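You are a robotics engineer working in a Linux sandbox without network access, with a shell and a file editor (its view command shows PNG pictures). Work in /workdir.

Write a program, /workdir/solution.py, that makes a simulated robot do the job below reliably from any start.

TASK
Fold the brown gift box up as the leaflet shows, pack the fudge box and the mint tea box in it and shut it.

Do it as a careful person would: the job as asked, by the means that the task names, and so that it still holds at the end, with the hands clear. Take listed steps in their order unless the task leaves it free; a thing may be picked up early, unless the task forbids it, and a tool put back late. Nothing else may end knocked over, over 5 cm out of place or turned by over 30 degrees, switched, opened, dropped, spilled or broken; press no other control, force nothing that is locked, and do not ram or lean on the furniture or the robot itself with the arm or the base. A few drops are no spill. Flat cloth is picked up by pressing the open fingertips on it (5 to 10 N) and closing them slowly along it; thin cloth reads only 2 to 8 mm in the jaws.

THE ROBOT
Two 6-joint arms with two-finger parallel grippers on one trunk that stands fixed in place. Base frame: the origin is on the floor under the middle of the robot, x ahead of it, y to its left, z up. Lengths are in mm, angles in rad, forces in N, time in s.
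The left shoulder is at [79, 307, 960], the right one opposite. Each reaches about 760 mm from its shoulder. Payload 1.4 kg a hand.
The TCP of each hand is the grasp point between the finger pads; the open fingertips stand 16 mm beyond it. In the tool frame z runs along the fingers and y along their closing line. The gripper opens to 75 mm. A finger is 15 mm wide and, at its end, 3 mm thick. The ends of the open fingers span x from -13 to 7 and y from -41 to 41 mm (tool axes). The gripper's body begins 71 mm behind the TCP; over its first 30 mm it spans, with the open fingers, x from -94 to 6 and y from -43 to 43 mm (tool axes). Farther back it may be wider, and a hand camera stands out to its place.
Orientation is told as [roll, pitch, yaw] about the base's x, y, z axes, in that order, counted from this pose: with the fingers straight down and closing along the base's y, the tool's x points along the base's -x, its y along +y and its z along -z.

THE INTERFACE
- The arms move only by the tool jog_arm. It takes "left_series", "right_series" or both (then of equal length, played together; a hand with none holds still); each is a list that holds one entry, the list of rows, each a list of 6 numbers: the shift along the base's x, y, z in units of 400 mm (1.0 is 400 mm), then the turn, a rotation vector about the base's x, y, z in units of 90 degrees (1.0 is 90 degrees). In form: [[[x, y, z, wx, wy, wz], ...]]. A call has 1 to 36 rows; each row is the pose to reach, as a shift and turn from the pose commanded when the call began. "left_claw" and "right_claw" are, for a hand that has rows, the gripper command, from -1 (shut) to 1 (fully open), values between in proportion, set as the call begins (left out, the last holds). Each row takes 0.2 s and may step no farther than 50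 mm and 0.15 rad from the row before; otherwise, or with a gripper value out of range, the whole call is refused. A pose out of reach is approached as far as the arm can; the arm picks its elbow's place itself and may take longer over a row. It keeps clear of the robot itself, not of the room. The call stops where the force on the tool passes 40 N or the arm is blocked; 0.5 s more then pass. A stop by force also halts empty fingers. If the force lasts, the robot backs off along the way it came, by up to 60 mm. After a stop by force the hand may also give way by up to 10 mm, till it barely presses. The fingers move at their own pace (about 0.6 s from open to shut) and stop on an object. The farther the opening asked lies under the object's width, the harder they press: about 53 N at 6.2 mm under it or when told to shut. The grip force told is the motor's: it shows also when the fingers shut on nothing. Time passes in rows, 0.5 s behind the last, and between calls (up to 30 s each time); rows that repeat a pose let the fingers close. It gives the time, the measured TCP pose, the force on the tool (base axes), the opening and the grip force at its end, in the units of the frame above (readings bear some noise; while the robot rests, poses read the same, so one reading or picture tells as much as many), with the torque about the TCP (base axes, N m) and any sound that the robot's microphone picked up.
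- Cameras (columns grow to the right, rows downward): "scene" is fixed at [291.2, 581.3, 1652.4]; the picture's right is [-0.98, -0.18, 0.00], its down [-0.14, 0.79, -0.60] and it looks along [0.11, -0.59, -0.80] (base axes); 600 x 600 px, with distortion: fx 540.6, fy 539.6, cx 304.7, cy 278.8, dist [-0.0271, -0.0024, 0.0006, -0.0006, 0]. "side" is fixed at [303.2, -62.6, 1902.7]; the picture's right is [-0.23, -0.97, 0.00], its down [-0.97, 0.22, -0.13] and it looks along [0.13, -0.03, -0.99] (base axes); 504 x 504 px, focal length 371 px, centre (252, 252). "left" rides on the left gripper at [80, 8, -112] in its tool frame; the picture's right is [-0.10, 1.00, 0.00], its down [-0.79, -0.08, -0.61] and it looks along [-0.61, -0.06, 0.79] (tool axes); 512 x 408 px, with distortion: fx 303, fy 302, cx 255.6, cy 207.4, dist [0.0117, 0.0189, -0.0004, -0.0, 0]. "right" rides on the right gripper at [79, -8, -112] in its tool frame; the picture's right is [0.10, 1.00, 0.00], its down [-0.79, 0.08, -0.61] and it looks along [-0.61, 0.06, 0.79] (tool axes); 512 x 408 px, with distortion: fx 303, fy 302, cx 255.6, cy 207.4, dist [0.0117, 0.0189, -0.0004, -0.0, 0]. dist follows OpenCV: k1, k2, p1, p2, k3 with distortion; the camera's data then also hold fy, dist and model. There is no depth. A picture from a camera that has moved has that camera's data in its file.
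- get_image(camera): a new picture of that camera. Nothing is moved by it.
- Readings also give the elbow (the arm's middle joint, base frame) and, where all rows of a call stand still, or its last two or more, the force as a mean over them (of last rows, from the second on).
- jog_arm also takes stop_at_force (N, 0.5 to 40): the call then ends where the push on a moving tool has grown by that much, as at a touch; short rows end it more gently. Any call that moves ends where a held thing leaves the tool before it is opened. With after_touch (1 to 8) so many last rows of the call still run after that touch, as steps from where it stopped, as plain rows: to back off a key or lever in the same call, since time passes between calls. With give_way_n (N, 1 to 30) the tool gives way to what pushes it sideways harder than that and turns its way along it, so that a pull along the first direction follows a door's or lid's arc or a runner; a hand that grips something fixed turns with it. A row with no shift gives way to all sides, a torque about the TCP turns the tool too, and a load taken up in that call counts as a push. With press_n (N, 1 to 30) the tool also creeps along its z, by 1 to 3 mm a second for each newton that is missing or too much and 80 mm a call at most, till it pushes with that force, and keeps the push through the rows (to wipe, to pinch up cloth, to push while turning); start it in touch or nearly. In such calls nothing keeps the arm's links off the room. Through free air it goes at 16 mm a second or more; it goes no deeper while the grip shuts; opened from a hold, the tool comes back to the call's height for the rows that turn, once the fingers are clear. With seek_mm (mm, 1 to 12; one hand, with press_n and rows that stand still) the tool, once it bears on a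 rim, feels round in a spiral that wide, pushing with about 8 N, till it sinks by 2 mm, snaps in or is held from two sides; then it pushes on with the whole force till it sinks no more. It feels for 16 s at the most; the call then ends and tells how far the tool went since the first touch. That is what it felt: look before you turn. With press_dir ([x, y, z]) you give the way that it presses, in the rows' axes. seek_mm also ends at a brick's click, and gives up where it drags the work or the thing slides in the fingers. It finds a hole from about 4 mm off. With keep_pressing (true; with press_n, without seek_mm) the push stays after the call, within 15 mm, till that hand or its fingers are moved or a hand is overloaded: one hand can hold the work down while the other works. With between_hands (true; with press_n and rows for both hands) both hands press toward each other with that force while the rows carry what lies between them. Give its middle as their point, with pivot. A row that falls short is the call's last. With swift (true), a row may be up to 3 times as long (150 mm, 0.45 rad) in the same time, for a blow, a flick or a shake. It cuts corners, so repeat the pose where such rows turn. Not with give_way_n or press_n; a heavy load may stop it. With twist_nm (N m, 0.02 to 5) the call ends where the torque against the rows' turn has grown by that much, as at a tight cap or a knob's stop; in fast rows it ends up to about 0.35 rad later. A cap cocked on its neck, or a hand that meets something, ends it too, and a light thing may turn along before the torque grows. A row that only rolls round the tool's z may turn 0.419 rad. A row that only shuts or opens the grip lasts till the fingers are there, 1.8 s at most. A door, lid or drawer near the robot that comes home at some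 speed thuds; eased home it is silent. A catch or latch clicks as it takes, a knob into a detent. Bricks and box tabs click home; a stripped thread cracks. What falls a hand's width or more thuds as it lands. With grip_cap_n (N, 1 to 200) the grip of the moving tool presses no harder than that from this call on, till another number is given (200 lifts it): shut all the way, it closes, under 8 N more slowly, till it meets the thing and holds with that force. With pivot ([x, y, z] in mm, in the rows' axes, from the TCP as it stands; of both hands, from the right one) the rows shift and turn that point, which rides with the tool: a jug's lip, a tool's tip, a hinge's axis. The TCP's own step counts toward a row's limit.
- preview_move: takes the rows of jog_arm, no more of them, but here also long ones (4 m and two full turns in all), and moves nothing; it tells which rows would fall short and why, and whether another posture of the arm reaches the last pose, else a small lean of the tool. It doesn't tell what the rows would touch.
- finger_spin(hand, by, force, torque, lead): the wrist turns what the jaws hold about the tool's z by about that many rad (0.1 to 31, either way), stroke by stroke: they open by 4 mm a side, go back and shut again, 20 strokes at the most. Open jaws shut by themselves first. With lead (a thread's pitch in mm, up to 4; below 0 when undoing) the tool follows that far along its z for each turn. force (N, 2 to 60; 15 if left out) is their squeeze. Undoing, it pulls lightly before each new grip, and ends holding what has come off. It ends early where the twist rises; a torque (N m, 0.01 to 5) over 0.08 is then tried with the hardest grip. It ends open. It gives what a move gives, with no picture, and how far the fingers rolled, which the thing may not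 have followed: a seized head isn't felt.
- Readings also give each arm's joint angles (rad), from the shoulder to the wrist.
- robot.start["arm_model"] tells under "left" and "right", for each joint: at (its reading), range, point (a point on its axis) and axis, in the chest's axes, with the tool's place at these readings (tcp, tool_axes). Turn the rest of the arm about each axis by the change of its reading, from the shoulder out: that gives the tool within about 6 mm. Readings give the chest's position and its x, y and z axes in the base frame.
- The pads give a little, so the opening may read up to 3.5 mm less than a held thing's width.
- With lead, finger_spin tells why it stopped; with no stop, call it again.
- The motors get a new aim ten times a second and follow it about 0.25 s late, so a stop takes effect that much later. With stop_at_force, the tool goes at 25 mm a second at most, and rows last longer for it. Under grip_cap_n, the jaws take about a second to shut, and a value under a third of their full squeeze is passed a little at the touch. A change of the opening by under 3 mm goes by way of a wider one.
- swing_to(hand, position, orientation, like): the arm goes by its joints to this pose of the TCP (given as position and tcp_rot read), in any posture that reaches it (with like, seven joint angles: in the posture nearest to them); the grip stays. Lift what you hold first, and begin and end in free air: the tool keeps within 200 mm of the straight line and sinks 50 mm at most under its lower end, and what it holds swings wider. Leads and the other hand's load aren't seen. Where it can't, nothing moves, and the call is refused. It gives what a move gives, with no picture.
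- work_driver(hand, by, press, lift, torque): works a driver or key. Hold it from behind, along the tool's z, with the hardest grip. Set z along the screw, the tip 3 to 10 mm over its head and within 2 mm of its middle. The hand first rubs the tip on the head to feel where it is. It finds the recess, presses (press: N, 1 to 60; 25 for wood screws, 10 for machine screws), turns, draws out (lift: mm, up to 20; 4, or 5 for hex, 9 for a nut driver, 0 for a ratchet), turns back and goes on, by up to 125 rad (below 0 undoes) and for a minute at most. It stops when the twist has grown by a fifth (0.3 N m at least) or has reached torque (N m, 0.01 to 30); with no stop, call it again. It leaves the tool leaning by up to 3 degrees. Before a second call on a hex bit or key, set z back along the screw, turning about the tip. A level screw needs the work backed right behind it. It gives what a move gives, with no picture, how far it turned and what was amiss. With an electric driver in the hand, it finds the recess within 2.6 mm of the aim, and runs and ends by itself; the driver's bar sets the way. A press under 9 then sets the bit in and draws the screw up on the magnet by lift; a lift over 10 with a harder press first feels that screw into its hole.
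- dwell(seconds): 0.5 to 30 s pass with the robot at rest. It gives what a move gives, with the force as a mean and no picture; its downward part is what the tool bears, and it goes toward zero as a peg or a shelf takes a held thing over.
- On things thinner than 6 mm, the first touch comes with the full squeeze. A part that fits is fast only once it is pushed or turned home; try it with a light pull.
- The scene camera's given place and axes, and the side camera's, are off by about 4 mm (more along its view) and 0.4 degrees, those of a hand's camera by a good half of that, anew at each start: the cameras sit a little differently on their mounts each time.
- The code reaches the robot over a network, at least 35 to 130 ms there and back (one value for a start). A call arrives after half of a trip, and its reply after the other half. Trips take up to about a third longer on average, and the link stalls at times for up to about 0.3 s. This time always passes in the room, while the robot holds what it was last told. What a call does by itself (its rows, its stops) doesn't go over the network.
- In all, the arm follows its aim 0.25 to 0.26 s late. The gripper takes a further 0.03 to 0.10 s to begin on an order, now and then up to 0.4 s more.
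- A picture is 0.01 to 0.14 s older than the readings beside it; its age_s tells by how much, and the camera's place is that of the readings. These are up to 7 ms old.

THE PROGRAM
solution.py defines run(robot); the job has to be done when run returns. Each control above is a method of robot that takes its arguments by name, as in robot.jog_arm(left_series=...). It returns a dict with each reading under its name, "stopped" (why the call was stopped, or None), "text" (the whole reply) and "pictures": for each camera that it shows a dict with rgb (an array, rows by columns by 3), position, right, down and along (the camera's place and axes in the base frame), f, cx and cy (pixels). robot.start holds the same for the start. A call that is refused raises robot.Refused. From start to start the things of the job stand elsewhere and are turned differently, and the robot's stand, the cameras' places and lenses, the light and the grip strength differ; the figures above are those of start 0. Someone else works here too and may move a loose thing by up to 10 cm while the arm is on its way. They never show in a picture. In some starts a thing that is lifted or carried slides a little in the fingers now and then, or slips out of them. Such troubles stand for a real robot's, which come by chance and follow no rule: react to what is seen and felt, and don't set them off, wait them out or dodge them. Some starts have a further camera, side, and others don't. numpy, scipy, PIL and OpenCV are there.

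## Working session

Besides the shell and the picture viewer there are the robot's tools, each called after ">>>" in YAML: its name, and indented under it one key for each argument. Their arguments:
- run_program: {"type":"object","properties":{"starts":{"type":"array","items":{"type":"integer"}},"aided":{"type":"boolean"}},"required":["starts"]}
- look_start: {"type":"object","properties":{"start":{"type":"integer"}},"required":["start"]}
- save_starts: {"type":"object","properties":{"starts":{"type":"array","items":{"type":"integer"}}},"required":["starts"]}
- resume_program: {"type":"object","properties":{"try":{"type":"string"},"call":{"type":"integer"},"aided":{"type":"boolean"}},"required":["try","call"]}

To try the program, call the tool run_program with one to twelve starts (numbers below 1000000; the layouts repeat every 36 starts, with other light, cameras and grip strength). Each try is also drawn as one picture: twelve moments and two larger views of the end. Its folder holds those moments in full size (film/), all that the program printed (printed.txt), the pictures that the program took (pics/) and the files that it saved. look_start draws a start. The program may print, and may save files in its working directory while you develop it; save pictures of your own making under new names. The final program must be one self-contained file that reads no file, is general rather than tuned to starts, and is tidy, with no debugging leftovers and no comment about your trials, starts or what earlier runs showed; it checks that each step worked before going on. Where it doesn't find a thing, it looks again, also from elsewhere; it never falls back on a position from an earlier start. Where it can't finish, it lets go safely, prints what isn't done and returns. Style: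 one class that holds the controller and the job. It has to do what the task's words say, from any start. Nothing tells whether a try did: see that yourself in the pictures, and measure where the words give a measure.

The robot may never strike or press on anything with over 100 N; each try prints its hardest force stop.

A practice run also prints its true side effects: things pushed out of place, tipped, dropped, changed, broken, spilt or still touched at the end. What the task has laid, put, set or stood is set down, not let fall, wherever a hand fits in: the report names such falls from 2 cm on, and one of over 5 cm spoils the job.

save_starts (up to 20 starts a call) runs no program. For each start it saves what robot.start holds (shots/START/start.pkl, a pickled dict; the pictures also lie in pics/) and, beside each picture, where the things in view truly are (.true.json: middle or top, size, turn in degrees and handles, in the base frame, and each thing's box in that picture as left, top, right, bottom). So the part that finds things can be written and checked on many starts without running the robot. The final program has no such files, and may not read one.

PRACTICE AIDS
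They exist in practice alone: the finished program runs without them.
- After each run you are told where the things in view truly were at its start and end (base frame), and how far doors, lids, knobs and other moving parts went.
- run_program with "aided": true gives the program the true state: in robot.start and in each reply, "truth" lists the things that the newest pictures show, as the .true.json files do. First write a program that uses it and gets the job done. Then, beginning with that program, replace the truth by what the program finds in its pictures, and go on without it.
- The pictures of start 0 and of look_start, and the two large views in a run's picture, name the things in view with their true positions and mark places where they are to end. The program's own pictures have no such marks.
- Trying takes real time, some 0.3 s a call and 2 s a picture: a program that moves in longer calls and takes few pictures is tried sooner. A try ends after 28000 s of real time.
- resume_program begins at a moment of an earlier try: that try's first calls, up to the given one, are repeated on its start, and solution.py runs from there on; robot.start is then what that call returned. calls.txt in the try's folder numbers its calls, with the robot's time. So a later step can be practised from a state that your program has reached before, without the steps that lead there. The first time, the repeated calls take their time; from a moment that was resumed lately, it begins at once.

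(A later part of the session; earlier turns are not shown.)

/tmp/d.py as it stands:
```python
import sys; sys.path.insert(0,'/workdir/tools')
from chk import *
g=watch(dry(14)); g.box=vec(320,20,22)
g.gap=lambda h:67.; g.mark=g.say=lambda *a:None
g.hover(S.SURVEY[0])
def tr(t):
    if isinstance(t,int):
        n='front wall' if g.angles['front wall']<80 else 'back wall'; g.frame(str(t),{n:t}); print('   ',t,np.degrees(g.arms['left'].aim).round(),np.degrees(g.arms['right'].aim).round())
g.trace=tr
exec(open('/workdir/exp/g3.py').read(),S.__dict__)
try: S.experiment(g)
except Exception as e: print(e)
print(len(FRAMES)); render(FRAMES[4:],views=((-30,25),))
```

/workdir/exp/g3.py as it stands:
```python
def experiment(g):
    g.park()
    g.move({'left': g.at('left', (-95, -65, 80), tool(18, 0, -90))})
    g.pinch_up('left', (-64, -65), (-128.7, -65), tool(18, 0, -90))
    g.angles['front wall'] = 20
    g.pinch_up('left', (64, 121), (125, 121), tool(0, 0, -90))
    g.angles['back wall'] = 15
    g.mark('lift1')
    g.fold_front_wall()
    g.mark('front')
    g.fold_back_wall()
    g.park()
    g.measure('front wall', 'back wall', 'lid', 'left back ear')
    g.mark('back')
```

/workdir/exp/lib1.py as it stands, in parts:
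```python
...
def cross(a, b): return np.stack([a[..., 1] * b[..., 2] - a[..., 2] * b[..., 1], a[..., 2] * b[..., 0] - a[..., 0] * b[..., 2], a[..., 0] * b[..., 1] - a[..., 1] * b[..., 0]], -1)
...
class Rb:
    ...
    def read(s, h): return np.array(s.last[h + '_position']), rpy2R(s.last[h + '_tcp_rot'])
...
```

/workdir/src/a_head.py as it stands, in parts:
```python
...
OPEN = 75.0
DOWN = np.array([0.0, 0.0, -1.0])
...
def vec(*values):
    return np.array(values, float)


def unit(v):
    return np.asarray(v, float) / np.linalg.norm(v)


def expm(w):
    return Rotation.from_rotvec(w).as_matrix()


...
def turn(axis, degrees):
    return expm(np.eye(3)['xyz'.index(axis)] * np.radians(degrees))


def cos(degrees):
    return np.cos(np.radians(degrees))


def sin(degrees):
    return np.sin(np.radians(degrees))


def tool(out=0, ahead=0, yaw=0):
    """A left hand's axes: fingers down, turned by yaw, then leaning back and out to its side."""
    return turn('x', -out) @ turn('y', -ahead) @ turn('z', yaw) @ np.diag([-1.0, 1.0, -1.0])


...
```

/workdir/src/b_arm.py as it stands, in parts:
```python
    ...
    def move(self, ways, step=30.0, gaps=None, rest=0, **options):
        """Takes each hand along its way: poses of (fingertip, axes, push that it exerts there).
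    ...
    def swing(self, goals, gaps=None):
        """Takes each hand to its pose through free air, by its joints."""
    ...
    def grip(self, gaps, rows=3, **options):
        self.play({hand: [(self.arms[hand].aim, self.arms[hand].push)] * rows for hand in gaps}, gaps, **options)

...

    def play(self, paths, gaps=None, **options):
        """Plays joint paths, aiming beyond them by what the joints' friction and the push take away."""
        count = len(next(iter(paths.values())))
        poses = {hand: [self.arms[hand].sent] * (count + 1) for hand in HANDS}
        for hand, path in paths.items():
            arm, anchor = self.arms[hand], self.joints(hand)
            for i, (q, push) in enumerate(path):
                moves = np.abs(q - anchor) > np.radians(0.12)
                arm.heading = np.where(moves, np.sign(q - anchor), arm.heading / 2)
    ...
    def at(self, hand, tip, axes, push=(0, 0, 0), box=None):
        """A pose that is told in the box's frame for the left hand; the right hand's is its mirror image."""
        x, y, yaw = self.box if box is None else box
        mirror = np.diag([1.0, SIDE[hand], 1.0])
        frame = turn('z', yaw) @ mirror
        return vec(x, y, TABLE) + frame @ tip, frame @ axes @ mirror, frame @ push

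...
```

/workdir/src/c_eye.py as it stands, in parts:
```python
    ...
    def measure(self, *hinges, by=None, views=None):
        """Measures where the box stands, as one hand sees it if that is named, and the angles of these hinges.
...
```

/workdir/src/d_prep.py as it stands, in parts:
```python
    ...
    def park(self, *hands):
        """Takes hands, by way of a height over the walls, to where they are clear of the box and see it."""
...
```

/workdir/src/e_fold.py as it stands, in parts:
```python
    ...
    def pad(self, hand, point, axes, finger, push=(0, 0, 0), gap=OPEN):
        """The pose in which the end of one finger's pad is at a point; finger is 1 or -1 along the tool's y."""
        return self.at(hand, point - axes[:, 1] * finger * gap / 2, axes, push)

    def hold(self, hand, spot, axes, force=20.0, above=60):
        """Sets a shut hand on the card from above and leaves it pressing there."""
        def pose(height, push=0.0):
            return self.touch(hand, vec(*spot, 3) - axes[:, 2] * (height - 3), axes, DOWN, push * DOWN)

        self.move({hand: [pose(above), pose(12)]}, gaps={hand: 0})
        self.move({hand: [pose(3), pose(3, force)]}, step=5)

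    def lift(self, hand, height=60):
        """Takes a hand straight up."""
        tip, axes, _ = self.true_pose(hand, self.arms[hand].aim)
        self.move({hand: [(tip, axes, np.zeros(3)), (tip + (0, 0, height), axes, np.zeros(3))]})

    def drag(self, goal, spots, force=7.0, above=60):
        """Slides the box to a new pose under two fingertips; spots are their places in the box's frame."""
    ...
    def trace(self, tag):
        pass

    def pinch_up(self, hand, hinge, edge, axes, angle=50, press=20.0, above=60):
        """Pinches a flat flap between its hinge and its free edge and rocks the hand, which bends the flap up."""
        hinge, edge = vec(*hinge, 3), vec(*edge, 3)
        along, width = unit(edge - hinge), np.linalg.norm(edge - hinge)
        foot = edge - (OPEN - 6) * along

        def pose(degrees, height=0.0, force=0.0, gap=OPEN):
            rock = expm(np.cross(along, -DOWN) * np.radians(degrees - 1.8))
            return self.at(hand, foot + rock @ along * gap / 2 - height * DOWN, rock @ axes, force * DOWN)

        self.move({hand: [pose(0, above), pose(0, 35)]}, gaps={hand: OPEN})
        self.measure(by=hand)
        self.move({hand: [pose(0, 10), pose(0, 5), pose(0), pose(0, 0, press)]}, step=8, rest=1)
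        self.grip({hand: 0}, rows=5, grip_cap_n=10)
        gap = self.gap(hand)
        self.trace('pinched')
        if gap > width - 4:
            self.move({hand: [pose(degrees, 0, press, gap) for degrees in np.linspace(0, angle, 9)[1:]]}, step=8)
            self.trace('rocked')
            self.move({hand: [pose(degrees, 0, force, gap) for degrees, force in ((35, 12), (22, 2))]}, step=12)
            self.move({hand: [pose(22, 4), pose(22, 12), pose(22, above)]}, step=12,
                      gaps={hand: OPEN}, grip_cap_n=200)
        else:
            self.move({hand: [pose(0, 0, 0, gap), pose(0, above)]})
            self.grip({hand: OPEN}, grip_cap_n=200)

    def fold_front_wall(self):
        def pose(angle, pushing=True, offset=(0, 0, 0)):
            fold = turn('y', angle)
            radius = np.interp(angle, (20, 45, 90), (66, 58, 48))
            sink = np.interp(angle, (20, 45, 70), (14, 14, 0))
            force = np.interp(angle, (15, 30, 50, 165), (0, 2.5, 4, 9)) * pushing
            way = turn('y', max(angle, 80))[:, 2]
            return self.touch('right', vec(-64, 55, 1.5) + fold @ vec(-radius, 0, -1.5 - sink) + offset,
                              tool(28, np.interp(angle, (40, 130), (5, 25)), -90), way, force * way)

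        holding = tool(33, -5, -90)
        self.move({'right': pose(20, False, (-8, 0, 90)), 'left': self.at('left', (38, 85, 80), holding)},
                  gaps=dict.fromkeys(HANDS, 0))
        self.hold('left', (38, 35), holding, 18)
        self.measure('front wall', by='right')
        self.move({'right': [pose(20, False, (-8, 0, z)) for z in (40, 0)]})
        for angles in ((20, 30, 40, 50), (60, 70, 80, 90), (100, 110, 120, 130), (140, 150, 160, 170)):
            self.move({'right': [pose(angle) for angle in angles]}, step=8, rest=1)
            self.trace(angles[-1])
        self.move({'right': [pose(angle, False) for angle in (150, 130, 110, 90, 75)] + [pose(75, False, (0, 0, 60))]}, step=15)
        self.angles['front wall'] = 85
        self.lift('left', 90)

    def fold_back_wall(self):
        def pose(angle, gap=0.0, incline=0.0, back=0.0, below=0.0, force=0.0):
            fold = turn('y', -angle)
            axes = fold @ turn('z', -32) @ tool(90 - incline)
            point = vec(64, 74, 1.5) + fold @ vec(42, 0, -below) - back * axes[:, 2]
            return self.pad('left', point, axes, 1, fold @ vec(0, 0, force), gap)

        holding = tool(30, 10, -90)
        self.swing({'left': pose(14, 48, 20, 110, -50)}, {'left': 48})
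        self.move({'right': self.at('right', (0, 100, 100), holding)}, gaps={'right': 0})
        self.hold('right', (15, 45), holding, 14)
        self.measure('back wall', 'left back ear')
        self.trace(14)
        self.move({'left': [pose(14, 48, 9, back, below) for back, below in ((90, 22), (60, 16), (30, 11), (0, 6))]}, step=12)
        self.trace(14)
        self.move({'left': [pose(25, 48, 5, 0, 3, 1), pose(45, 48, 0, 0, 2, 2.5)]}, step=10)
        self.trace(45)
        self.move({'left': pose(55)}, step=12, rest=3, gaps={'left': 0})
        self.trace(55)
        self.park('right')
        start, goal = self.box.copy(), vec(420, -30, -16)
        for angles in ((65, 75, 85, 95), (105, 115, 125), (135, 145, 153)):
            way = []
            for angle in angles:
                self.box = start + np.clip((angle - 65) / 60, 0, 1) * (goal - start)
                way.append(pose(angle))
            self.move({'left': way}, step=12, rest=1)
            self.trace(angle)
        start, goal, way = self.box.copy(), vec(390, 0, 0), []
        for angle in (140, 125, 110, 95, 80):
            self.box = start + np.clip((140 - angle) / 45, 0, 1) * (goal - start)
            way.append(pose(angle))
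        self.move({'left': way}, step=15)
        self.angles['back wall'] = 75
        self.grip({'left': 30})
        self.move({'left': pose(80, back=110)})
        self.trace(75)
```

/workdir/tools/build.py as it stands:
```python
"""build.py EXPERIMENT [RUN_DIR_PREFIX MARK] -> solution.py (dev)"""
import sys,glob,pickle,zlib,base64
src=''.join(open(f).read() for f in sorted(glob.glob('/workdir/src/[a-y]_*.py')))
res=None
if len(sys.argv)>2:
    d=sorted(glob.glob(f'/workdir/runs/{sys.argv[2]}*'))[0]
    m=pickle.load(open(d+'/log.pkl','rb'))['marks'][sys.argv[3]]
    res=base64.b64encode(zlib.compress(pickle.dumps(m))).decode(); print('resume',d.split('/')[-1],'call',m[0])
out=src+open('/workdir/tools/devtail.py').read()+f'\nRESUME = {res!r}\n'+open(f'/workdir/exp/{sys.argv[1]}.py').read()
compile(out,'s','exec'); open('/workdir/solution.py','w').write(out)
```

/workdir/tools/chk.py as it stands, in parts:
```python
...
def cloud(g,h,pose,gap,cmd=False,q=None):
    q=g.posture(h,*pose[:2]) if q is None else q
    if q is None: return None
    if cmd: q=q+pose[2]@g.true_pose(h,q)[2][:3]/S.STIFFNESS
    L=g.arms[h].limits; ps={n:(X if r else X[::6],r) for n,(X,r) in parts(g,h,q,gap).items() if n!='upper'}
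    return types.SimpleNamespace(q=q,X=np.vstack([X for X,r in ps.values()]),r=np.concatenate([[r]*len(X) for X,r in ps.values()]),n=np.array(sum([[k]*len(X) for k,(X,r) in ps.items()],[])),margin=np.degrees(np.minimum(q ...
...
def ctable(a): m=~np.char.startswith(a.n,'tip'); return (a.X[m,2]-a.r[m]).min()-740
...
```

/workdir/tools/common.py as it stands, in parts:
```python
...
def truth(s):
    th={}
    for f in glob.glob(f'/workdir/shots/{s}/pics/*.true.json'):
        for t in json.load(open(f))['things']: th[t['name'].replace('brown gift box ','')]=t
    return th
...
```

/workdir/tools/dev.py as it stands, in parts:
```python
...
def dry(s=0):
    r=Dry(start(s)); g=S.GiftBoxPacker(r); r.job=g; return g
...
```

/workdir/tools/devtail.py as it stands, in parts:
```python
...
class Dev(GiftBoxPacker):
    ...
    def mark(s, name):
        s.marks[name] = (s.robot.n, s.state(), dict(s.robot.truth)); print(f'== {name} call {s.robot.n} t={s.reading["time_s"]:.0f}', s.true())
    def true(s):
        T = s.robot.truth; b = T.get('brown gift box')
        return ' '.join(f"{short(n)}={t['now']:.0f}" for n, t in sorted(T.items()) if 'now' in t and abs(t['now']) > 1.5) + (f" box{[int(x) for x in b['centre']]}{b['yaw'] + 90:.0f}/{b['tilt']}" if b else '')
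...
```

View /workdir/v/a.png

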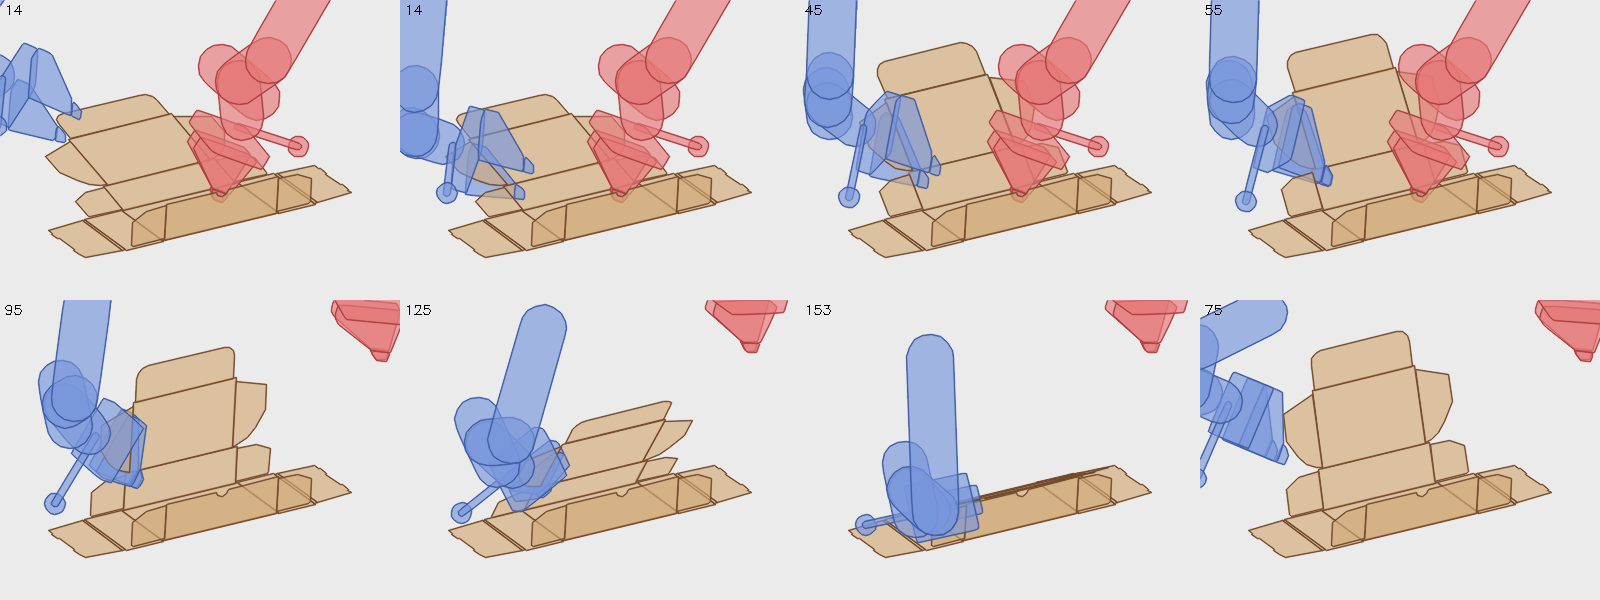

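```bash
cd /workdir; python3 - <<'E'
s=open('src/e_fold.py').read()
i=s.index('    def fold_back_wall(self):')
s=s[:i]+'''    def fold_back_wall(self):
        def gripping(angle, back=0.0):
            fold = turn('y', -angle)
            ear = fold @ turn('x', np.interp(angle, (35, 70, 120, 150), (8, 0, 0, -8)))
            axes = ear @ turn('z', -28) @ tool(90)
            return self.at('left', vec(64, 100, 1.5) + ear @ vec(38, 18, 0) - back * axes[:, 2], axes)

        def under(back, height):
            axes = turn('y', -5) @ turn('z', -28) @ tool(77)
            return self.pad('left', vec(101 + back * sin(28), 118 + back * cos(28), height), axes, 1, gap=48)

        holding = tool(30, 10, -90)
        self.swing({'left': under(70, 70)}, {'left': 48})
        self.move({'right': self.at('right', (0, 100, 100), holding)}, gaps={'right': 0})
        self.hold('right', (15, 45), holding, 12)
        self.measure('back wall', 'left back ear')
        self.move({'left': [under(70, 20), under(55, 6), under(0, 5)]}, step=12)
        self.trace(14)
        self.move({'left': gripping(35)}, step=12, rest=3, gaps={'left': 0})
        self.trace(35)
        self.park('right')
        start, goal = self.box.copy(), vec(420, -20, -12)
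        for angles in ((45, 55, 65, 75, 85, 95), (105, 115, 125), (135, 145, 152)):
            way = []
            for angle in angles:
                self.box = start + np.clip((angle - 65) / 60, 0, 1) * (goal - start)
                way.append(gripping(angle))
            self.move({'left': way}, step=12, rest=1)
            self.trace(angle)
        start, goal, way = self.box.copy(), vec(390, 0, 0), []
        for angle in (140, 125, 110, 95, 80):
            self.box = start + np.clip((140 - angle) / 45, 0, 1) * (goal - start)
            way.append(gripping(angle))
        self.move({'left': way}, step=15)
        self.angles['back wall'] = 78
        self.grip({'left': 30})
        self.move({'left': gripping(80, 70)})
        self.trace(75)
'''
open('src/e_fold.py','w').write(s)
E
python3 /tmp/d.py | tail -n +14; python3 tools/build.py g3 017 pose1
```

```text
4
resume 017_start14 call 48
```

```bash
cd /workdir; python3 /tmp/d.py | tail -n 3; cat > /tmp/s.py <<'E'
import sys; sys.path.insert(0,'/workdir/tools')
from chk import *
g=dry(14)
for box in ((320,20,22),(350,60,22),(380,40,30)):
  g.box=vec(*box)
  for al,inc in ((28,77),(28,70),(28,62),(20,77),(10,77)):
    r=[]
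    for back,h in ((70,70),(70,20),(55,6),(0,5)):
        axes = turn('y', -5) @ turn('z', -al) @ tool(inc); pose=g.pad('left', vec(101 + back * sin(al), 118 + back * cos(al), h), axes, 1, gap=48)
        c=cloud(g,'left',pose,48)
        r.append('--' if c is None else f'm{c.margin:.0f} j4={np.degrees(c.q[3]):.0f} z{ctable(c):.0f}')
    print(box,al,inc,' | '.join(r))
E
python3 /tmp/s.py
```

```text
call 24 fold_front_wall<experiment : arms 28 body/body/aim
the left arm cannot reach [374. 231. 833.]
4
(320, 20, 22) 28 77 -- | m5 j4=83 z-4 | m11 j4=77 z-15 | m16 j4=55 z2
(320, 20, 22) 28 70 m13 j4=75 z69 | m20 j4=68 z19 | m25 j4=62 z5 | m22 j4=41 z4
(320, 20, 22) 28 62 m25 j4=63 z72 | m32 j4=55 z22 | m31 j4=49 z8 | m29 j4=32 z7
(320, 20, 22) 20 77 m14 j4=74 z52 | m19 j4=68 z2 | m17 j4=60 z-7 | m13 j4=28 z1
(320, 20, 22) 10 77 m14 j4=50 z66 | m14 j4=42 z16 | m13 j4=29 z2 | m13 j4=-20 z1
(350, 60, 22) 28 77 -- | -- | -- | m11 j4=77 z-12
(350, 60, 22) 28 70 -- | m4 j4=84 z19 | m10 j4=78 z5 | m24 j4=61 z4
(350, 60, 22) 28 62 m11 j4=77 z72 | m18 j4=70 z22 | m24 j4=64 z8 | m30 j4=48 z7
(350, 60, 22) 20 77 -- | m3 j4=85 z-5 | m9 j4=79 z-16 | m15 j4=56 z1
(350, 60, 22) 10 77 m16 j4=70 z54 | m16 j4=63 z4 | m15 j4=54 z-3 | m12 j4=16 z1
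(380, 40, 30) 28 77 m3 j4=85 z51 | m8 j4=80 z1 | m15 j4=73 z-9 | m15 j4=47 z1
(380, 40, 30) 28 70 m17 j4=71 z69 | m23 j4=65 z19 | m23 j4=58 z5 | m21 j4=35 z4
(380, 40, 30) 28 62 m28 j4=60 z72 | m30 j4=52 z22 | m30 j4=46 z8 | m28 j4=28 z7
(380, 40, 30) 20 77 m16 j4=67 z62 | m16 j4=60 z12 | m15 j4=51 z2 | m13 j4=13 z1
(380, 40, 30) 10 77 m12 j4=32 z66 | m12 j4=24 z16 | m12 j4=9 z2 | m15 j4=-34 z1
```

```bash
cd /workdir; python3 - <<'E'
s=open('src/e_fold.py').read()
s=s.replace("axes = turn('y', -5) @ turn('z', -28) @ tool(77)","axes = turn('z', -28) @ turn('y', 4) @ tool(66)").replace("gap=48","gap=44").replace("{'left': 48}","{'left': 44}")
s=s.replace("self.swing({'left': under(70, 70)}","self.swing({'left': under(60, 60)}").replace("[under(70, 20), under(55, 6), under(0, 5)]","[under(60, 20), under(52, 6), under(0, 5)]")
open('src/e_fold.py','w').write(s)
E
python3 /tmp/d.py | tail -n +12; python3 tools/build.py g3 017 pose1
```

```text
call 24 fold_front_wall<experiment : arms 28 body/body/aim
call 30 fold_back_wall<experiment : l.f+/Lbaea, l.f+/Lliwi, l.body/Lliwi
    14 [ -3.  58.  96.  48.  26. -20.] [ 39.  34. 118.   8.  65. -66.]
call 31 fold_back_wall<experiment : l.f+/Lliwi, l.body/Lliwi
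    35 [ -5.  47. 116.  24.  22. -36.] [ 39.  34. 118.   8.  65. -66.]
    95 [  7.  34. 126.  -5.  31. -67.] [ -4.   5. 106.  61.  78. -82.]
    125 [  9.  46. 112.  -5.  27. -98.] [ -4.   5. 106.  61.  78. -82.]
call 35 fold_back_wall<experiment : joint 7 l6, l.f-/Lfrea
    152 [   9.   50.  126.  -39.   27. -111.] [ -4.   5. 106.  61.  78. -82.]
call 37 grip<fold_back_wall : l.body/Lliwi
    75 [ -3.  51.  81.  63.  29. -95.] [ -4.   5. 106.  61.  78. -82.]
10
resume 017_start14 call 48
```

```bash
cd /workdir; sed -i 's/vec(420, -20, -12)/vec(420, -20, -5)/; s/ear @ vec(38, 18, 0)/ear @ vec(37, 23, 0)/; s/vec(101 + back \* sin(28), 118 + back/vec(100 + back * sin(28), 123 + back/' src/e_fold.py; python3 /tmp/d.py | tail -n +13; python3 tools/build.py g3 017 pose1
```

```text
call 30 fold_back_wall<experiment : l.f+/Lbaea, l.body/Lliwi
    14 [ -3.  58.  96.  49.  26. -22.] [ 39.  34. 118.   8.  65. -66.]
call 31 fold_back_wall<experiment : l.f+/Lliwi
    35 [ -5.  47. 116.  25.  22. -38.] [ 39.  34. 118.   8.  65. -66.]
    95 [  6.  32. 132. -12.  32. -63.] [ -4.   5. 106.  61.  78. -82.]
    125 [  9.  42. 123. -24.  30. -86.] [ -4.   5. 106.  61.  78. -82.]
call 35 fold_back_wall<experiment : l.f-/Lfrea
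    152 [  10.   49.  135.  -57.   33. -101.] [ -4.   5. 106.  61.  78. -82.]
    75 [ -3.  52.  81.  64.  29. -97.] [ -4.   5. 106.  61.  78. -82.]
10
resume 017_start14 call 48
```

>>> resume_program:
  try: "017_start14"
  call: 48
  aided: true

```text
start 14: the program ran to its end; ended at 79 s after 11 calls; force stops 0; side effects: none; picture: runs/026_start14/film.png
truly, at the start (base frame, mm): brown gift box middle [305.0, -44.0, 741.0], turned -75.0 degrees; fudge box middle [209.0, 333.0, 750.0], turned -4.0 degrees; brown gift box inside top [309.0, -43.0, 743.0], turned -75.0 degrees; mint tea box middle [247.0, -374.0, 750.0], turned 145.0 degrees; brown gift box left outer wall middle [268.0, 87.0, 741.0], turned to 0.0 degrees (shut 90.0, open 0.0); brown gift box left back ear middle [362.0, 105.0, 741.0], turned to 0.0 degrees (shut 90.0, open 0.0); brown gift box left wall top middle [259.0, 122.0, 741.0], turned to 0.0 degrees (shut 90.0, open 0.0); brown gift box left inner wall middle [249.0, 156.0, 741.0], turned to 0.0 degrees (shut 90.0, open 0.0); brown gift box back wall middle [398.0, -18.0, 741.0], turned to -0.0 degrees (shut 90.0, open 0.0); brown gift box left front ear middle [179.0, 55.0, 741.0], turned to -0.0 degrees (shut 90.0, open 0.0); brown gift box left lid wing middle [459.0, 119.0, 741.0], turned to 0.0 degrees (shut 90.0, open 0.0); brown gift box right front ear middle [247.0, -193.0, 741.0], turned to -0.0 degrees (shut 90.0, open 0.0); brown gift box right outer wall middle [341.0, -175.0, 741.0], turned to 0.0 degrees (shut 90.0, open 0.0); brown gift box right wall top middle [351.0, -210.0, 741.0], turned to 0.0 degrees (shut 90.0, open 0.0); brown gift box front wall middle [212.0, -70.0, 741.0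], turned to 0.0 degrees (shut 90.0, open 0.0); brown gift box lid middle [489.0, 7.0, 741.0], turned to -0.0 degrees (shut 90.0, open 0.0)
truly, at the end (base frame, mm): brown gift box middle [318.0, 12.0, 742.0], turned -70.0 degrees; fudge box middle [209.0, 333.0, 750.0], turned -4.0 degrees; brown gift box inside top [322.0, 13.0, 743.0], turned -70.0 degrees; mint tea box middle [247.0, -374.0, 750.0], turned 145.0 degrees; brown gift box front wall middle [229.0, -20.0, 752.0], turned to 19.6 degrees (shut 90.0, open 0.0); brown gift box right front ear middle [273.0, -141.0, 752.0], turned to 0.1 degrees (shut 90.0, open 0.0); brown gift box right outer wall middle [364.0, -116.0, 742.0], turned to 0.1 degrees (shut 90.0, open 0.0); brown gift box right wall top middle [376.0, -150.0, 742.0], turned to 0.0 degrees (shut 90.0, open 0.0); brown gift box right inner wall middle [388.0, -183.0, 742.0], turned to 0.0 degrees (shut 90.0, open 0.0); brown gift box left front ear middle [186.0, 101.0, 752.0], turned to 0.0 degrees (shut 90.0, open 0.0); brown gift box back wall middle [409.0, 45.0, 742.0], turned to -0.1 degrees (shut 90.0, open 0.0); brown gift box right back ear middle [451.0, -77.0, 742.0], turned to 0.1 degrees (shut 90.0, open 0.0); brown gift box left outer wall middle [272.0, 140.0, 742.0], turned to 0.1 degrees (shut 90.0, open 0.0); brown gift box left wall top middle [260.0, 174.0, 742.0], turned to 0.1 degrees (shut 90.0, open 0.0); brown gift box left back ear middle [364.0, 165.0, 742.0], turned to 0.0 degrees (shut 90.0, open 0.0); box leaflet middle [629.0, -363.0, 873.0], turned -96.0 degrees
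truly, parts that move: brown gift box left outer wall turns from 90 (shut) to 0 (open) degrees: 0 at the start, 0 to 0.1 on the way, 0.1 at the end; brown gift box left back ear turns from 90 (shut) to 0 (open) degrees: 0 at the start, 0 to 0 on the way, 0 at the end; brown gift box left wall top turns from 90 (shut) to 0 (open) degrees: 0 at the start, 0 to 0.1 on the way, 0.1 at the end; brown gift box left inner wall turns from 90 (shut) to 0 (open) degrees: 0 at the start, 0 to 0.1 on the way, 0.1 at the end; brown gift box back wall turns from 90 (shut) to 0 (open) degrees: -0 at the start, -0.1 to -0 on the way, -0.1 at the end; brown gift box left front ear turns from 90 (shut) to 0 (open) degrees: -0 at the start, -0 to -0 on the way, 0 at the end; brown gift box left lid wing turns from 90 (shut) to 0 (open) degrees: 0 at the start, 0 to 0.1 on the way, 0.1 at the end; brown gift box right front ear turns from 90 (shut) to 0 (open) degrees: -0 at the start, -0 to 0.1 on the way, 0.1 at the end
#55 EST 0.78 [317.1  17.4  19.3] d[-0.4 -0.5 -0. ]  |  box[318, 13, 742]20/0
#57 pinched L[-97 -63  10] e[0 2 8] a0 F[ 0  2 25] g71.7 R[-55 347 190] e[-1  1  0] a0 F[2 1 1] g74.5 |  box[317, 12, 742]20/0
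#58 rocked L[-88 -63  35] e[-4  2  6] a1 F[-3  0 25] g61.2 R[-55 347 190] e[-1  1  0] a0 F[2 0 0] g74.5 | frwa=50 box[318, 12, 742]20/0
   #59 NOTE ['stopped in row 6 (left hand): the held thing left the tool; the commanded pose is now the measured one']
lf.move({hand: [pose(degrees, 0, force, gap) for degrees, force in ((35, 12), (22, 2))]}, step=12)
    ~~~~~~~~~^^^^^^^^^^^^^^^^^^^^^^^^^^^^^^^^^^^^^^^^^^^^^^^^^^^^^^^^^^^^^^^^^^^^^^^^^^^^^^^^^^^^^^^^^^^
  File "solution.py", line 237, in move
    self.play({hand: path + path[-1:] * rest for hand, path in paths.items()}, gaps, **options)
    ~~~~~~~~~^^^^^^^^^^^^^^^^^^^^^^^^^^^^^^^^^^^^^^^^^^^^^^^^^^^^^^^^^^^^^^^^^^^^^^^^^^^^^^^^^^
  File "solution.py", line 298, in play
    raise RuntimeError(f'the arms stopped: {self.reading["stopped"] or "out of reach"}')
RuntimeError: the arms stopped: stopped in row 6 (left hand): the held thing left the tool; the commanded pose is now the measured one

#59 died L[-98 -64  22] e[0 0 0] a0 F[0 0 0] g48.3 R[-55 347 190] e[0 0 0] a0 F[ 1  0 -1] g74.5 | frwa=20 box[318, 12, 742]20/0
```

```bash
cd /workdir; python3 - <<'E'
s=open('src/e_fold.py').read()
a=s.index("            self.move({hand: [pose(degrees, 0, force, gap) for degrees, force in ((35"); b=s.index("        else:\n            self.move({hand: [pose(0, 0, 0, gap)")
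s=s[:a]+"""            self.move({hand: [pose(angle, 0, 4), pose(angle - 6, 0, 2), pose(angle - 12, 8), pose(angle - 25, above)]}, step=15,
                      gaps={hand: OPEN}, grip_cap_n=200)
"""+s[b:]
open('src/e_fold.py','w').write(s)
E
python3 tools/build.py g3 017 pose1
```

```text
resume 017_start14 call 48
```

>>> resume_program:
  try: "017_start14"
  call: 48
  aided: true

```text
start 14: the program ran to its end; ended at 96 s after 21 calls; force stops 0; side effects: none; picture: runs/027_start14/film.png
truly, at the start (base frame, mm): brown gift box middle [305.0, -44.0, 741.0], turned -75.0 degrees; fudge box middle [209.0, 333.0, 750.0], turned -4.0 degrees; brown gift box inside top [309.0, -43.0, 743.0], turned -75.0 degrees; mint tea box middle [247.0, -374.0, 750.0], turned 145.0 degrees; brown gift box left outer wall middle [268.0, 87.0, 741.0], turned to 0.0 degrees (shut 90.0, open 0.0); brown gift box left back ear middle [362.0, 105.0, 741.0], turned to 0.0 degrees (shut 90.0, open 0.0); brown gift box left wall top middle [259.0, 122.0, 741.0], turned to 0.0 degrees (shut 90.0, open 0.0); brown gift box left inner wall middle [249.0, 156.0, 741.0], turned to 0.0 degrees (shut 90.0, open 0.0); brown gift box back wall middle [398.0, -18.0, 741.0], turned to -0.0 degrees (shut 90.0, open 0.0); brown gift box left front ear middle [179.0, 55.0, 741.0], turned to -0.0 degrees (shut 90.0, open 0.0); brown gift box left lid wing middle [459.0, 119.0, 741.0], turned to 0.0 degrees (shut 90.0, open 0.0); brown gift box right front ear middle [247.0, -193.0, 741.0], turned to -0.0 degrees (shut 90.0, open 0.0); brown gift box right outer wall middle [341.0, -175.0, 741.0], turned to 0.0 degrees (shut 90.0, open 0.0); brown gift box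 right wall top middle [351.0, -210.0, 741.0], turned to 0.0 degrees (shut 90.0, open 0.0); brown gift box front wall middle [212.0, -70.0, 741.0], turned to 0.0 degrees (shut 90.0, open 0.0); brown gift box lid middle [489.0, 7.0, 741.0], turned to -0.0 degrees (shut 90.0, open 0.0)
truly, at the end (base frame, mm): brown gift box middle [320.0, 12.0, 742.0], turned -71.0 degrees; fudge box middle [209.0, 333.0, 750.0], turned -4.0 degrees; brown gift box inside top [324.0, 14.0, 743.0], turned -71.0 degrees; mint tea box middle [247.0, -374.0, 750.0], turned 145.0 degrees; brown gift box left outer wall middle [275.0, 141.0, 742.0], turned to 0.0 degrees (shut 90.0, open 0.0); brown gift box left back ear middle [367.0, 165.0, 744.0], turned to 3.5 degrees (shut 90.0, open 0.0); brown gift box left wall top middle [263.0, 174.0, 742.0], turned to 0.6 degrees (shut 90.0, open 0.0); brown gift box right front ear middle [275.0, -140.0, 753.0], turned to 0.1 degrees (shut 90.0, open 0.0); brown gift box front wall middle [231.0, -19.0, 754.0], turned to 21.3 degrees (shut 90.0, open 0.0); brown gift box left inner wall middle [251.0, 208.0, 742.0], turned to 0.1 degrees (shut 90.0, open 0.0); brown gift box back wall middle [411.0, 44.0, 743.0], turned to 2.4 degrees (shut 90.0, open 0.0); brown gift box left front ear middle [189.0, 103.0, 753.0], turned to 0.0 degrees (shut 90.0, open 0.0); brown gift box left lid wing middle [463.0, 186.0, 746.0], turned to 0.1 degrees (shut 90.0, open 0.0); brown gift box right outer wall middle [365.0, -116.0, 742.0], turned to 0.0 degrees (shut 90.0, open 0.0); brown gift box right wall top middle [377.0, -150.0, 742.0], turned to 0.0 degrees (shut 90.0, open 0.0); brown gift box lid middle [500.0, 76.0, 746.0], turned to -0.4 degrees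 (shut 90.0, open 0.0)
truly, parts that move: brown gift box left outer wall turns from 90 (shut) to 0 (open) degrees: 0 at the start, 0 to 0.1 on the way, 0 at the end; brown gift box left back ear turns from 90 (shut) to 0 (open) degrees: 0 at the start, 0 to 3.5 on the way, 3.5 at the end; brown gift box left wall top turns from 90 (shut) to 0 (open) degrees: 0 at the start, 0 to 0.6 on the way, 0.6 at the end; brown gift box left inner wall turns from 90 (shut) to 0 (open) degrees: 0 at the start, 0 to 0.1 on the way, 0.1 at the end; brown gift box back wall turns from 90 (shut) to 0 (open) degrees: -0 at the start, -0.1 to 2.4 on the way, 2.4 at the end; brown gift box left front ear turns from 90 (shut) to 0 (open) degrees: -0 at the start, -0 to -0 on the way, 0 at the end; brown gift box left lid wing turns from 90 (shut) to 0 (open) degrees: 0 at the start, 0 to 0.1 on the way, 0.1 at the end; brown gift box right front ear turns from 90 (shut) to 0 (open) degrees: -0 at the start, -0 to 0.1 on the way, 0.1 at the end
#55 EST 0.78 [317.1  17.5  19.2] d[-0.4 -0.4 -0. ]  |  box[318, 13, 742]20/0
#57 pinched L[-98 -64  10] e[-1  1  8] a0 F[ 0  3 25] g71.6 R[-55 347 190] e[-1  1  0] a0 F[2 1 1] g74.5 |  box[317, 12, 742]19/0
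#58 rocked L[-86 -64  36] e[-3  1  6] a1 F[-2  2 27] g61.5 R[-55 347 190] e[-1  1  0] a0 F[2 1 1] g74.5 | frwa=49 box[319, 13, 742]20/0
#64 EST 0.90 [315.7  17.6  19.6] d[-1.4  0.1  0.4]  | frwa=21 box[319, 13, 742]20/0
#66 pinched L[ 92 123   4] e[-1  2  2] a0 F[ 0  0 22] g70.3 R[-56 348 190] e[-1  1  0] a0 F[1 1 1] g74.5 | frwa=21 box[320, 13, 742]20/0
#67 rocked L[ 69 122  16] e[-11   1 -13] a4 F[-1 -1 22] g24.5 R[-57 347 190] e[-2  1  0] a0 F[2 1 1] g74.5 | bawa=2 frwa=21 Lbaea=4 box[320, 12, 742]19/0
== lift1 call 68 t=93 bawa=2 frwa=21 Lbaea=4 box[320, 12, 742]19/0
   #69 NOTE ["right hand out of reach, approached as far as the arm can: row 11 (row 11: the arm would meet the robot's body; short by 20.0 mm and 0.035 rad)"]
    self.move({'right': pose(20, False, (-8, 0, 90)), 'left': self.at('left', (38, 85, 80), holding)},
    ~~~~~~~~~^^^^^^^^^^^^^^^^^^^^^^^^^^^^^^^^^^^^^^^^^^^^^^^^^^^^^^^^^^^^^^^^^^^^^^^^^^^^^^^^^^^^^^^^^
              gaps=dict.fromkeys(HANDS, 0))
              ^^^^^^^^^^^^^^^^^^^^^^^^^^^^^
  File "solution.py", line 237, in move
    self.play({hand: path + path[-1:] * rest for hand, path in paths.items()}, gaps, **options)
    ~~~~~~~~~^^^^^^^^^^^^^^^^^^^^^^^^^^^^^^^^^^^^^^^^^^^^^^^^^^^^^^^^^^^^^^^^^^^^^^^^^^^^^^^^^^
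  File "solution.py", line 298, in play
    raise RuntimeError(f'the arms stopped: {self.reading["stopped"] or "out of reach"}')
RuntimeError: the arms stopped: out of reach

#69 died L[38 91 76] e[0 0 0] a0 F[ 0 -1  2] g0.0 R[-141   79  100] e[0 0 0] a0 F[0 0 1] g0.0 | bawa=2 frwa=21 Lbaea=4 box[320, 12, 742]19/0
```

```bash
cd /workdir; cat tools/common.py | head -30; cat > /tmp/s.py <<'E'
import sys; sys.path.insert(0,'/workdir/tools')
from chk import *
import json
rows=[]
for s in range(36):
    T={}
    for f in glob.glob(f'/workdir/shots/{s}/pics/*.true.json'):
        d=json.load(open(f)); d=d if isinstance(d,list) else d.get('things',d.get('truth'))
        for t in d: T[t['name']]=t
    if s==0: print(T.get('box leaflet'),T.get('fudge box'),[k for k in T if 'gift' not in k])
    L=T.get('box leaflet'); b=T['brown gift box']; f=T.get('fudge box'); m=T.get('mint tea box')
    c=None
    if L:
        yaw=L['yaw']+90; c=np.array(L['centre'][:2])+turn('z',yaw)[:2,:2]@(-93,210); c=(*c.round().astype(int).tolist(),round(yaw))
    I=lambda t:None if t is None else (int(t['centre'][0]),int(t['centre'][1]),round(t['yaw']))
    rows.append((s,c,(int(b['centre'][0]),int(b['centre'][1]),round(b['yaw']+90)),I(f),I(m)))
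pickle.dump(rows,open('/workdir/tools/layouts.pkl','wb'))
for r in rows: print(*[str(x).replace(' ','') for x in r])
E
python3 /tmp/s.py
```

```text
import json,pickle,glob,cv2,numpy as np
def truth(s):
    th={}
    for f in glob.glob(f'/workdir/shots/{s}/pics/*.true.json'):
        for t in json.load(open(f))['things']: th[t['name'].replace('brown gift box ','')]=t
    return th
def boxpose(th):
    b=th['brown gift box']; c=np.array(b['centre'])
    nom={'left inner wall':(0,207.2),'right inner wall':(0,-207.2),'left wall top':(0,171.8),'right wall top':(0,-171.8),'left front ear':(-95.4,128.7),'right front ear':(-95.4,-128.7),'left back ear':(95,128.5),'right back ear':(95,-128.5),'lid':(191.3,0),'left outer wall':(0,136),'right outer wall':(0,-136),'brown gift box':(0,0),'left lid wing':(192.3,116.4),'right lid wing':(192.3,-116.4)}
    A=np.array([nom[n] for n in nom if n in th]);B=np.array([th[n]['centre'][:2] for n in nom if n in th])
    a=A-A.mean(0);b=B-B.mean(0); ang=np.arctan2((a[:,0]*b[:,1]-a[:,1]*b[:,0]).sum(),(a*b).sum())
    R=np.array([[np.cos(ang),-np.sin(ang)],[np.sin(ang),np.cos(ang)]])
    return B.mean(0)-R@A.mean(0),ang
def project(cam,P):
    d=P-np.array(cam['position']); z=d@np.array(cam['along']); x=d@np.array(cam['right'])/z; y=d@np.array(cam['down'])/z
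    k=cam.get('dist')
    if k is not None:
        r2=x*x+y*y; g=1+k[0]*r2+k[1]*r2*r2+k[4]*r2**3
        x,y=x*g+2*k[2]*x*y+k[3]*(r2+2*x*x), y*g+k[2]*(r2+2*y*y)+2*k[3]*x*y
    return np.stack([cam['f']*x+cam['cx'],cam.get('fy',cam['f'])*y+cam['cy']],-1)
def start(s): return pickle.load(open(f'/workdir/shots/{s}/start.pkl','rb'))
None {'name': 'fudge box', 'centre': [576.0, 158.0, 750.0], 'size': [110.0, 52.0, 20.0], 'yaw': 102.0, 'tilt': 0, 'foot_top_z': [740.0, 760.0], 'box': [6, 219, 107, 270]} ['fudge box', 'mint tea box']
0 None (412,-100,4) (576,158,102) (464,-472,11)
1 (565,-198,-5) (330,-16,12) (536,290,-54) (236,-504,99)
2 None (289,25,4) (356,313,157) (397,-330,-53)
3 (580,-13,0) (298,146,-15) (479,410,-79) (450,-286,29)
4 None (419,49,10) (559,324,131) (538,-272,-41)
5 None (458,-34,-27) (693,220,-70) (481,-359,-134)
6 None (432,9,-1) (459,365,72) (497,-298,76)
7 None (376,72,20) (448,362,154) (463,-243,102)
8 None (397,16,9) (410,416,5) (451,-321,7)
9 None (396,-5,14) (533,368,-9) (417,-338,159)
10 None (263,18,-16) (330,394,41) (400,-264,-23)
11 None (383,59,-9) (417,340,-6) (465,-266,-53)
12 None (292,-34,5) (377,242,133) (356,-399,-122)
13 None (350,22,5) (472,282,-110) (417,-381,118)
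14 None (305,-44,15) (209,333,-4) (247,-374,145)
15 None (342,152,-8) (334,500,-122) (452,-168,114)
16 None (409,46,24) (410,310,143) (272,-233,-98)
17 None (312,-80,-2) (323,254,126) (261,-462,-34)
18 None (426,-138,29) (584,173,-66) (397,-504,-136)
19 None (413,-69,4) (620,135,171) (481,-456,-113)
20 None (262,-31,17) (450,238,145) (267,-459,113)
21 None (328,11,-16) (410,326,150) (344,-316,-92)
22 None (447,117,12) (509,391,-144) (273,-235,61)
23 None (462,1,0) (680,230,-62) (552,-319,64)
24 None (344,164,5) (515,403,-86) (340,-227,142)
25 None (457,-91,48) (382,287,175) (501,-371,71)
26 None (439,61,21) (523,422,145) (523,-371,75)
27 None (375,-49,-23) (286,289,-111) (395,-459,-77)
28 None (356,68,-85) (451,451,36) (250,-340,-45)
29 None (352,-81,33) (542,251,-148) (304,-405,85)
30 None (356,-26,43) (542,283,-53) (316,-291,172)
31 None (380,-23,54) (362,352,-160) (338,-282,-31)
32 None (387,121,-5) (636,338,-104) (296,-254,6)
33 (615,-55,0) (278,63,10) (557,383,-105) (454,-134,-167)
34 None (394,-129,32) (284,217,22) (414,-465,-43)
35 None (441,34,33) (534,337,-149) (523,-332,-122)
```

```bash
cd /workdir; python3 - <<'E'
s=open('src/e_fold.py').read()
a=s.index("    def pinch_up("); b=s.index("    def fold_front_wall")
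s=s[:a]+'''    def pinch_up(self, hand, hinge, edge, axes, angle=50, press=21.0, above=60):
        """Pinches a flat flap between its hinge and its free edge and rocks the hand, which bends the flap up."""
        hinge, edge = vec(*hinge, 3), vec(*edge, 3)
        along, width = unit(edge - hinge), np.linalg.norm(edge - hinge)
        foot = edge - (OPEN - 6) * along

        def pose(degrees, height=0.0, force=0.0, gap=OPEN):
            rock = expm(np.cross(along, -DOWN) * np.radians(degrees - tilt))
            return self.at(hand, foot + rock @ along * gap / 2 - height * DOWN, rock @ axes, force * DOWN)

        for tilt in (2.0, 2.8, 1.0, 2.0, 3.3, 0.3):
            self.move({hand: [pose(0, above), pose(0, 35)]}, gaps={hand: OPEN}, grip_cap_n=200)
            self.measure(by=hand)
            self.move({hand: [pose(0, 10), pose(0, 5), pose(0), pose(0, 0, press)]}, step=8, rest=1)
            self.grip({hand: 0}, rows=5, grip_cap_n=14)
            gap = self.gap(hand)
            self.trace('pinched')
            if gap > width - 4:
                self.move({hand: [pose(degrees, 0, press, gap) for degrees in np.linspace(0, angle, 9)[1:]]}, step=8, firm=False)
                self.trace('rocked')
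            if self.gap(hand) > width - 8 and gap > width - 4:
                self.move({hand: [pose(angle, 0, 4), pose(angle - 6, 0, 2), pose(angle - 12, 8), pose(angle - 25, above)]},
                          step=15, gaps={hand: OPEN}, grip_cap_n=200)
                return
            self.lift(hand, 25, gaps={hand: self.gap(hand) + 4})
        raise RuntimeError('a flap could not be lifted')

'''+s[b:]
s=s.replace('''    def lift(self, hand, height=60):''','''    def lift(self, hand, height=60, **options):''').replace("(tip + (0, 0, height), axes, np.zeros(3))]})","(tip + (0, 0, height), axes, np.zeros(3))]}, **options)")
open('src/e_fold.py','w').write(s)
s=open('src/b_arm.py').read()
s=s.replace("def play(self, paths, gaps=None, **options):","def play(self, paths, gaps=None, firm=True, **options):")
s=s.replace("""                raise RuntimeError(f'the arms stopped""","""                if not firm and 'left the tool' in self.reading['text']:
                    return
                raise RuntimeError(f'the arms stopped""")
open('src/b_arm.py','w').write(s)
s=open('exp/g3.py').read()
s=s.replace("    g.park()\n","    g.drag(vec(355, 40, 23), [(0, 190), (0, -190)]); g.park(); g.measure(); g.mark('pose1')\n",1)
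open('exp/g3.py','w').write(s)
E
python3 /tmp/d.py | grep -v '^  '; python3 tools/build.py g3 017 pose1
```

```text
call 1 hover : joint 7 r4
call 3 drag<experiment : trunk 30 l.body/cmd
call 11 pinch_up<experiment : l.f+/fl
call 21 fold_front_wall<experiment : r.f-/frwa
call 24 fold_front_wall<experiment : arms 23 body/body/aim
call 25 fold_front_wall<experiment : arms 28 body/body/aim
call 27 fold_back_wall<experiment : joint 5 l4
call 31 fold_back_wall<experiment : joint 6 l4, l.f+/Lbaea, l.body/Lliwi
call 32 fold_back_wall<experiment : l.f+/Lliwi
call 36 fold_back_wall<experiment : l.f-/Lfrea
10
resume 017_start14 call 48
```

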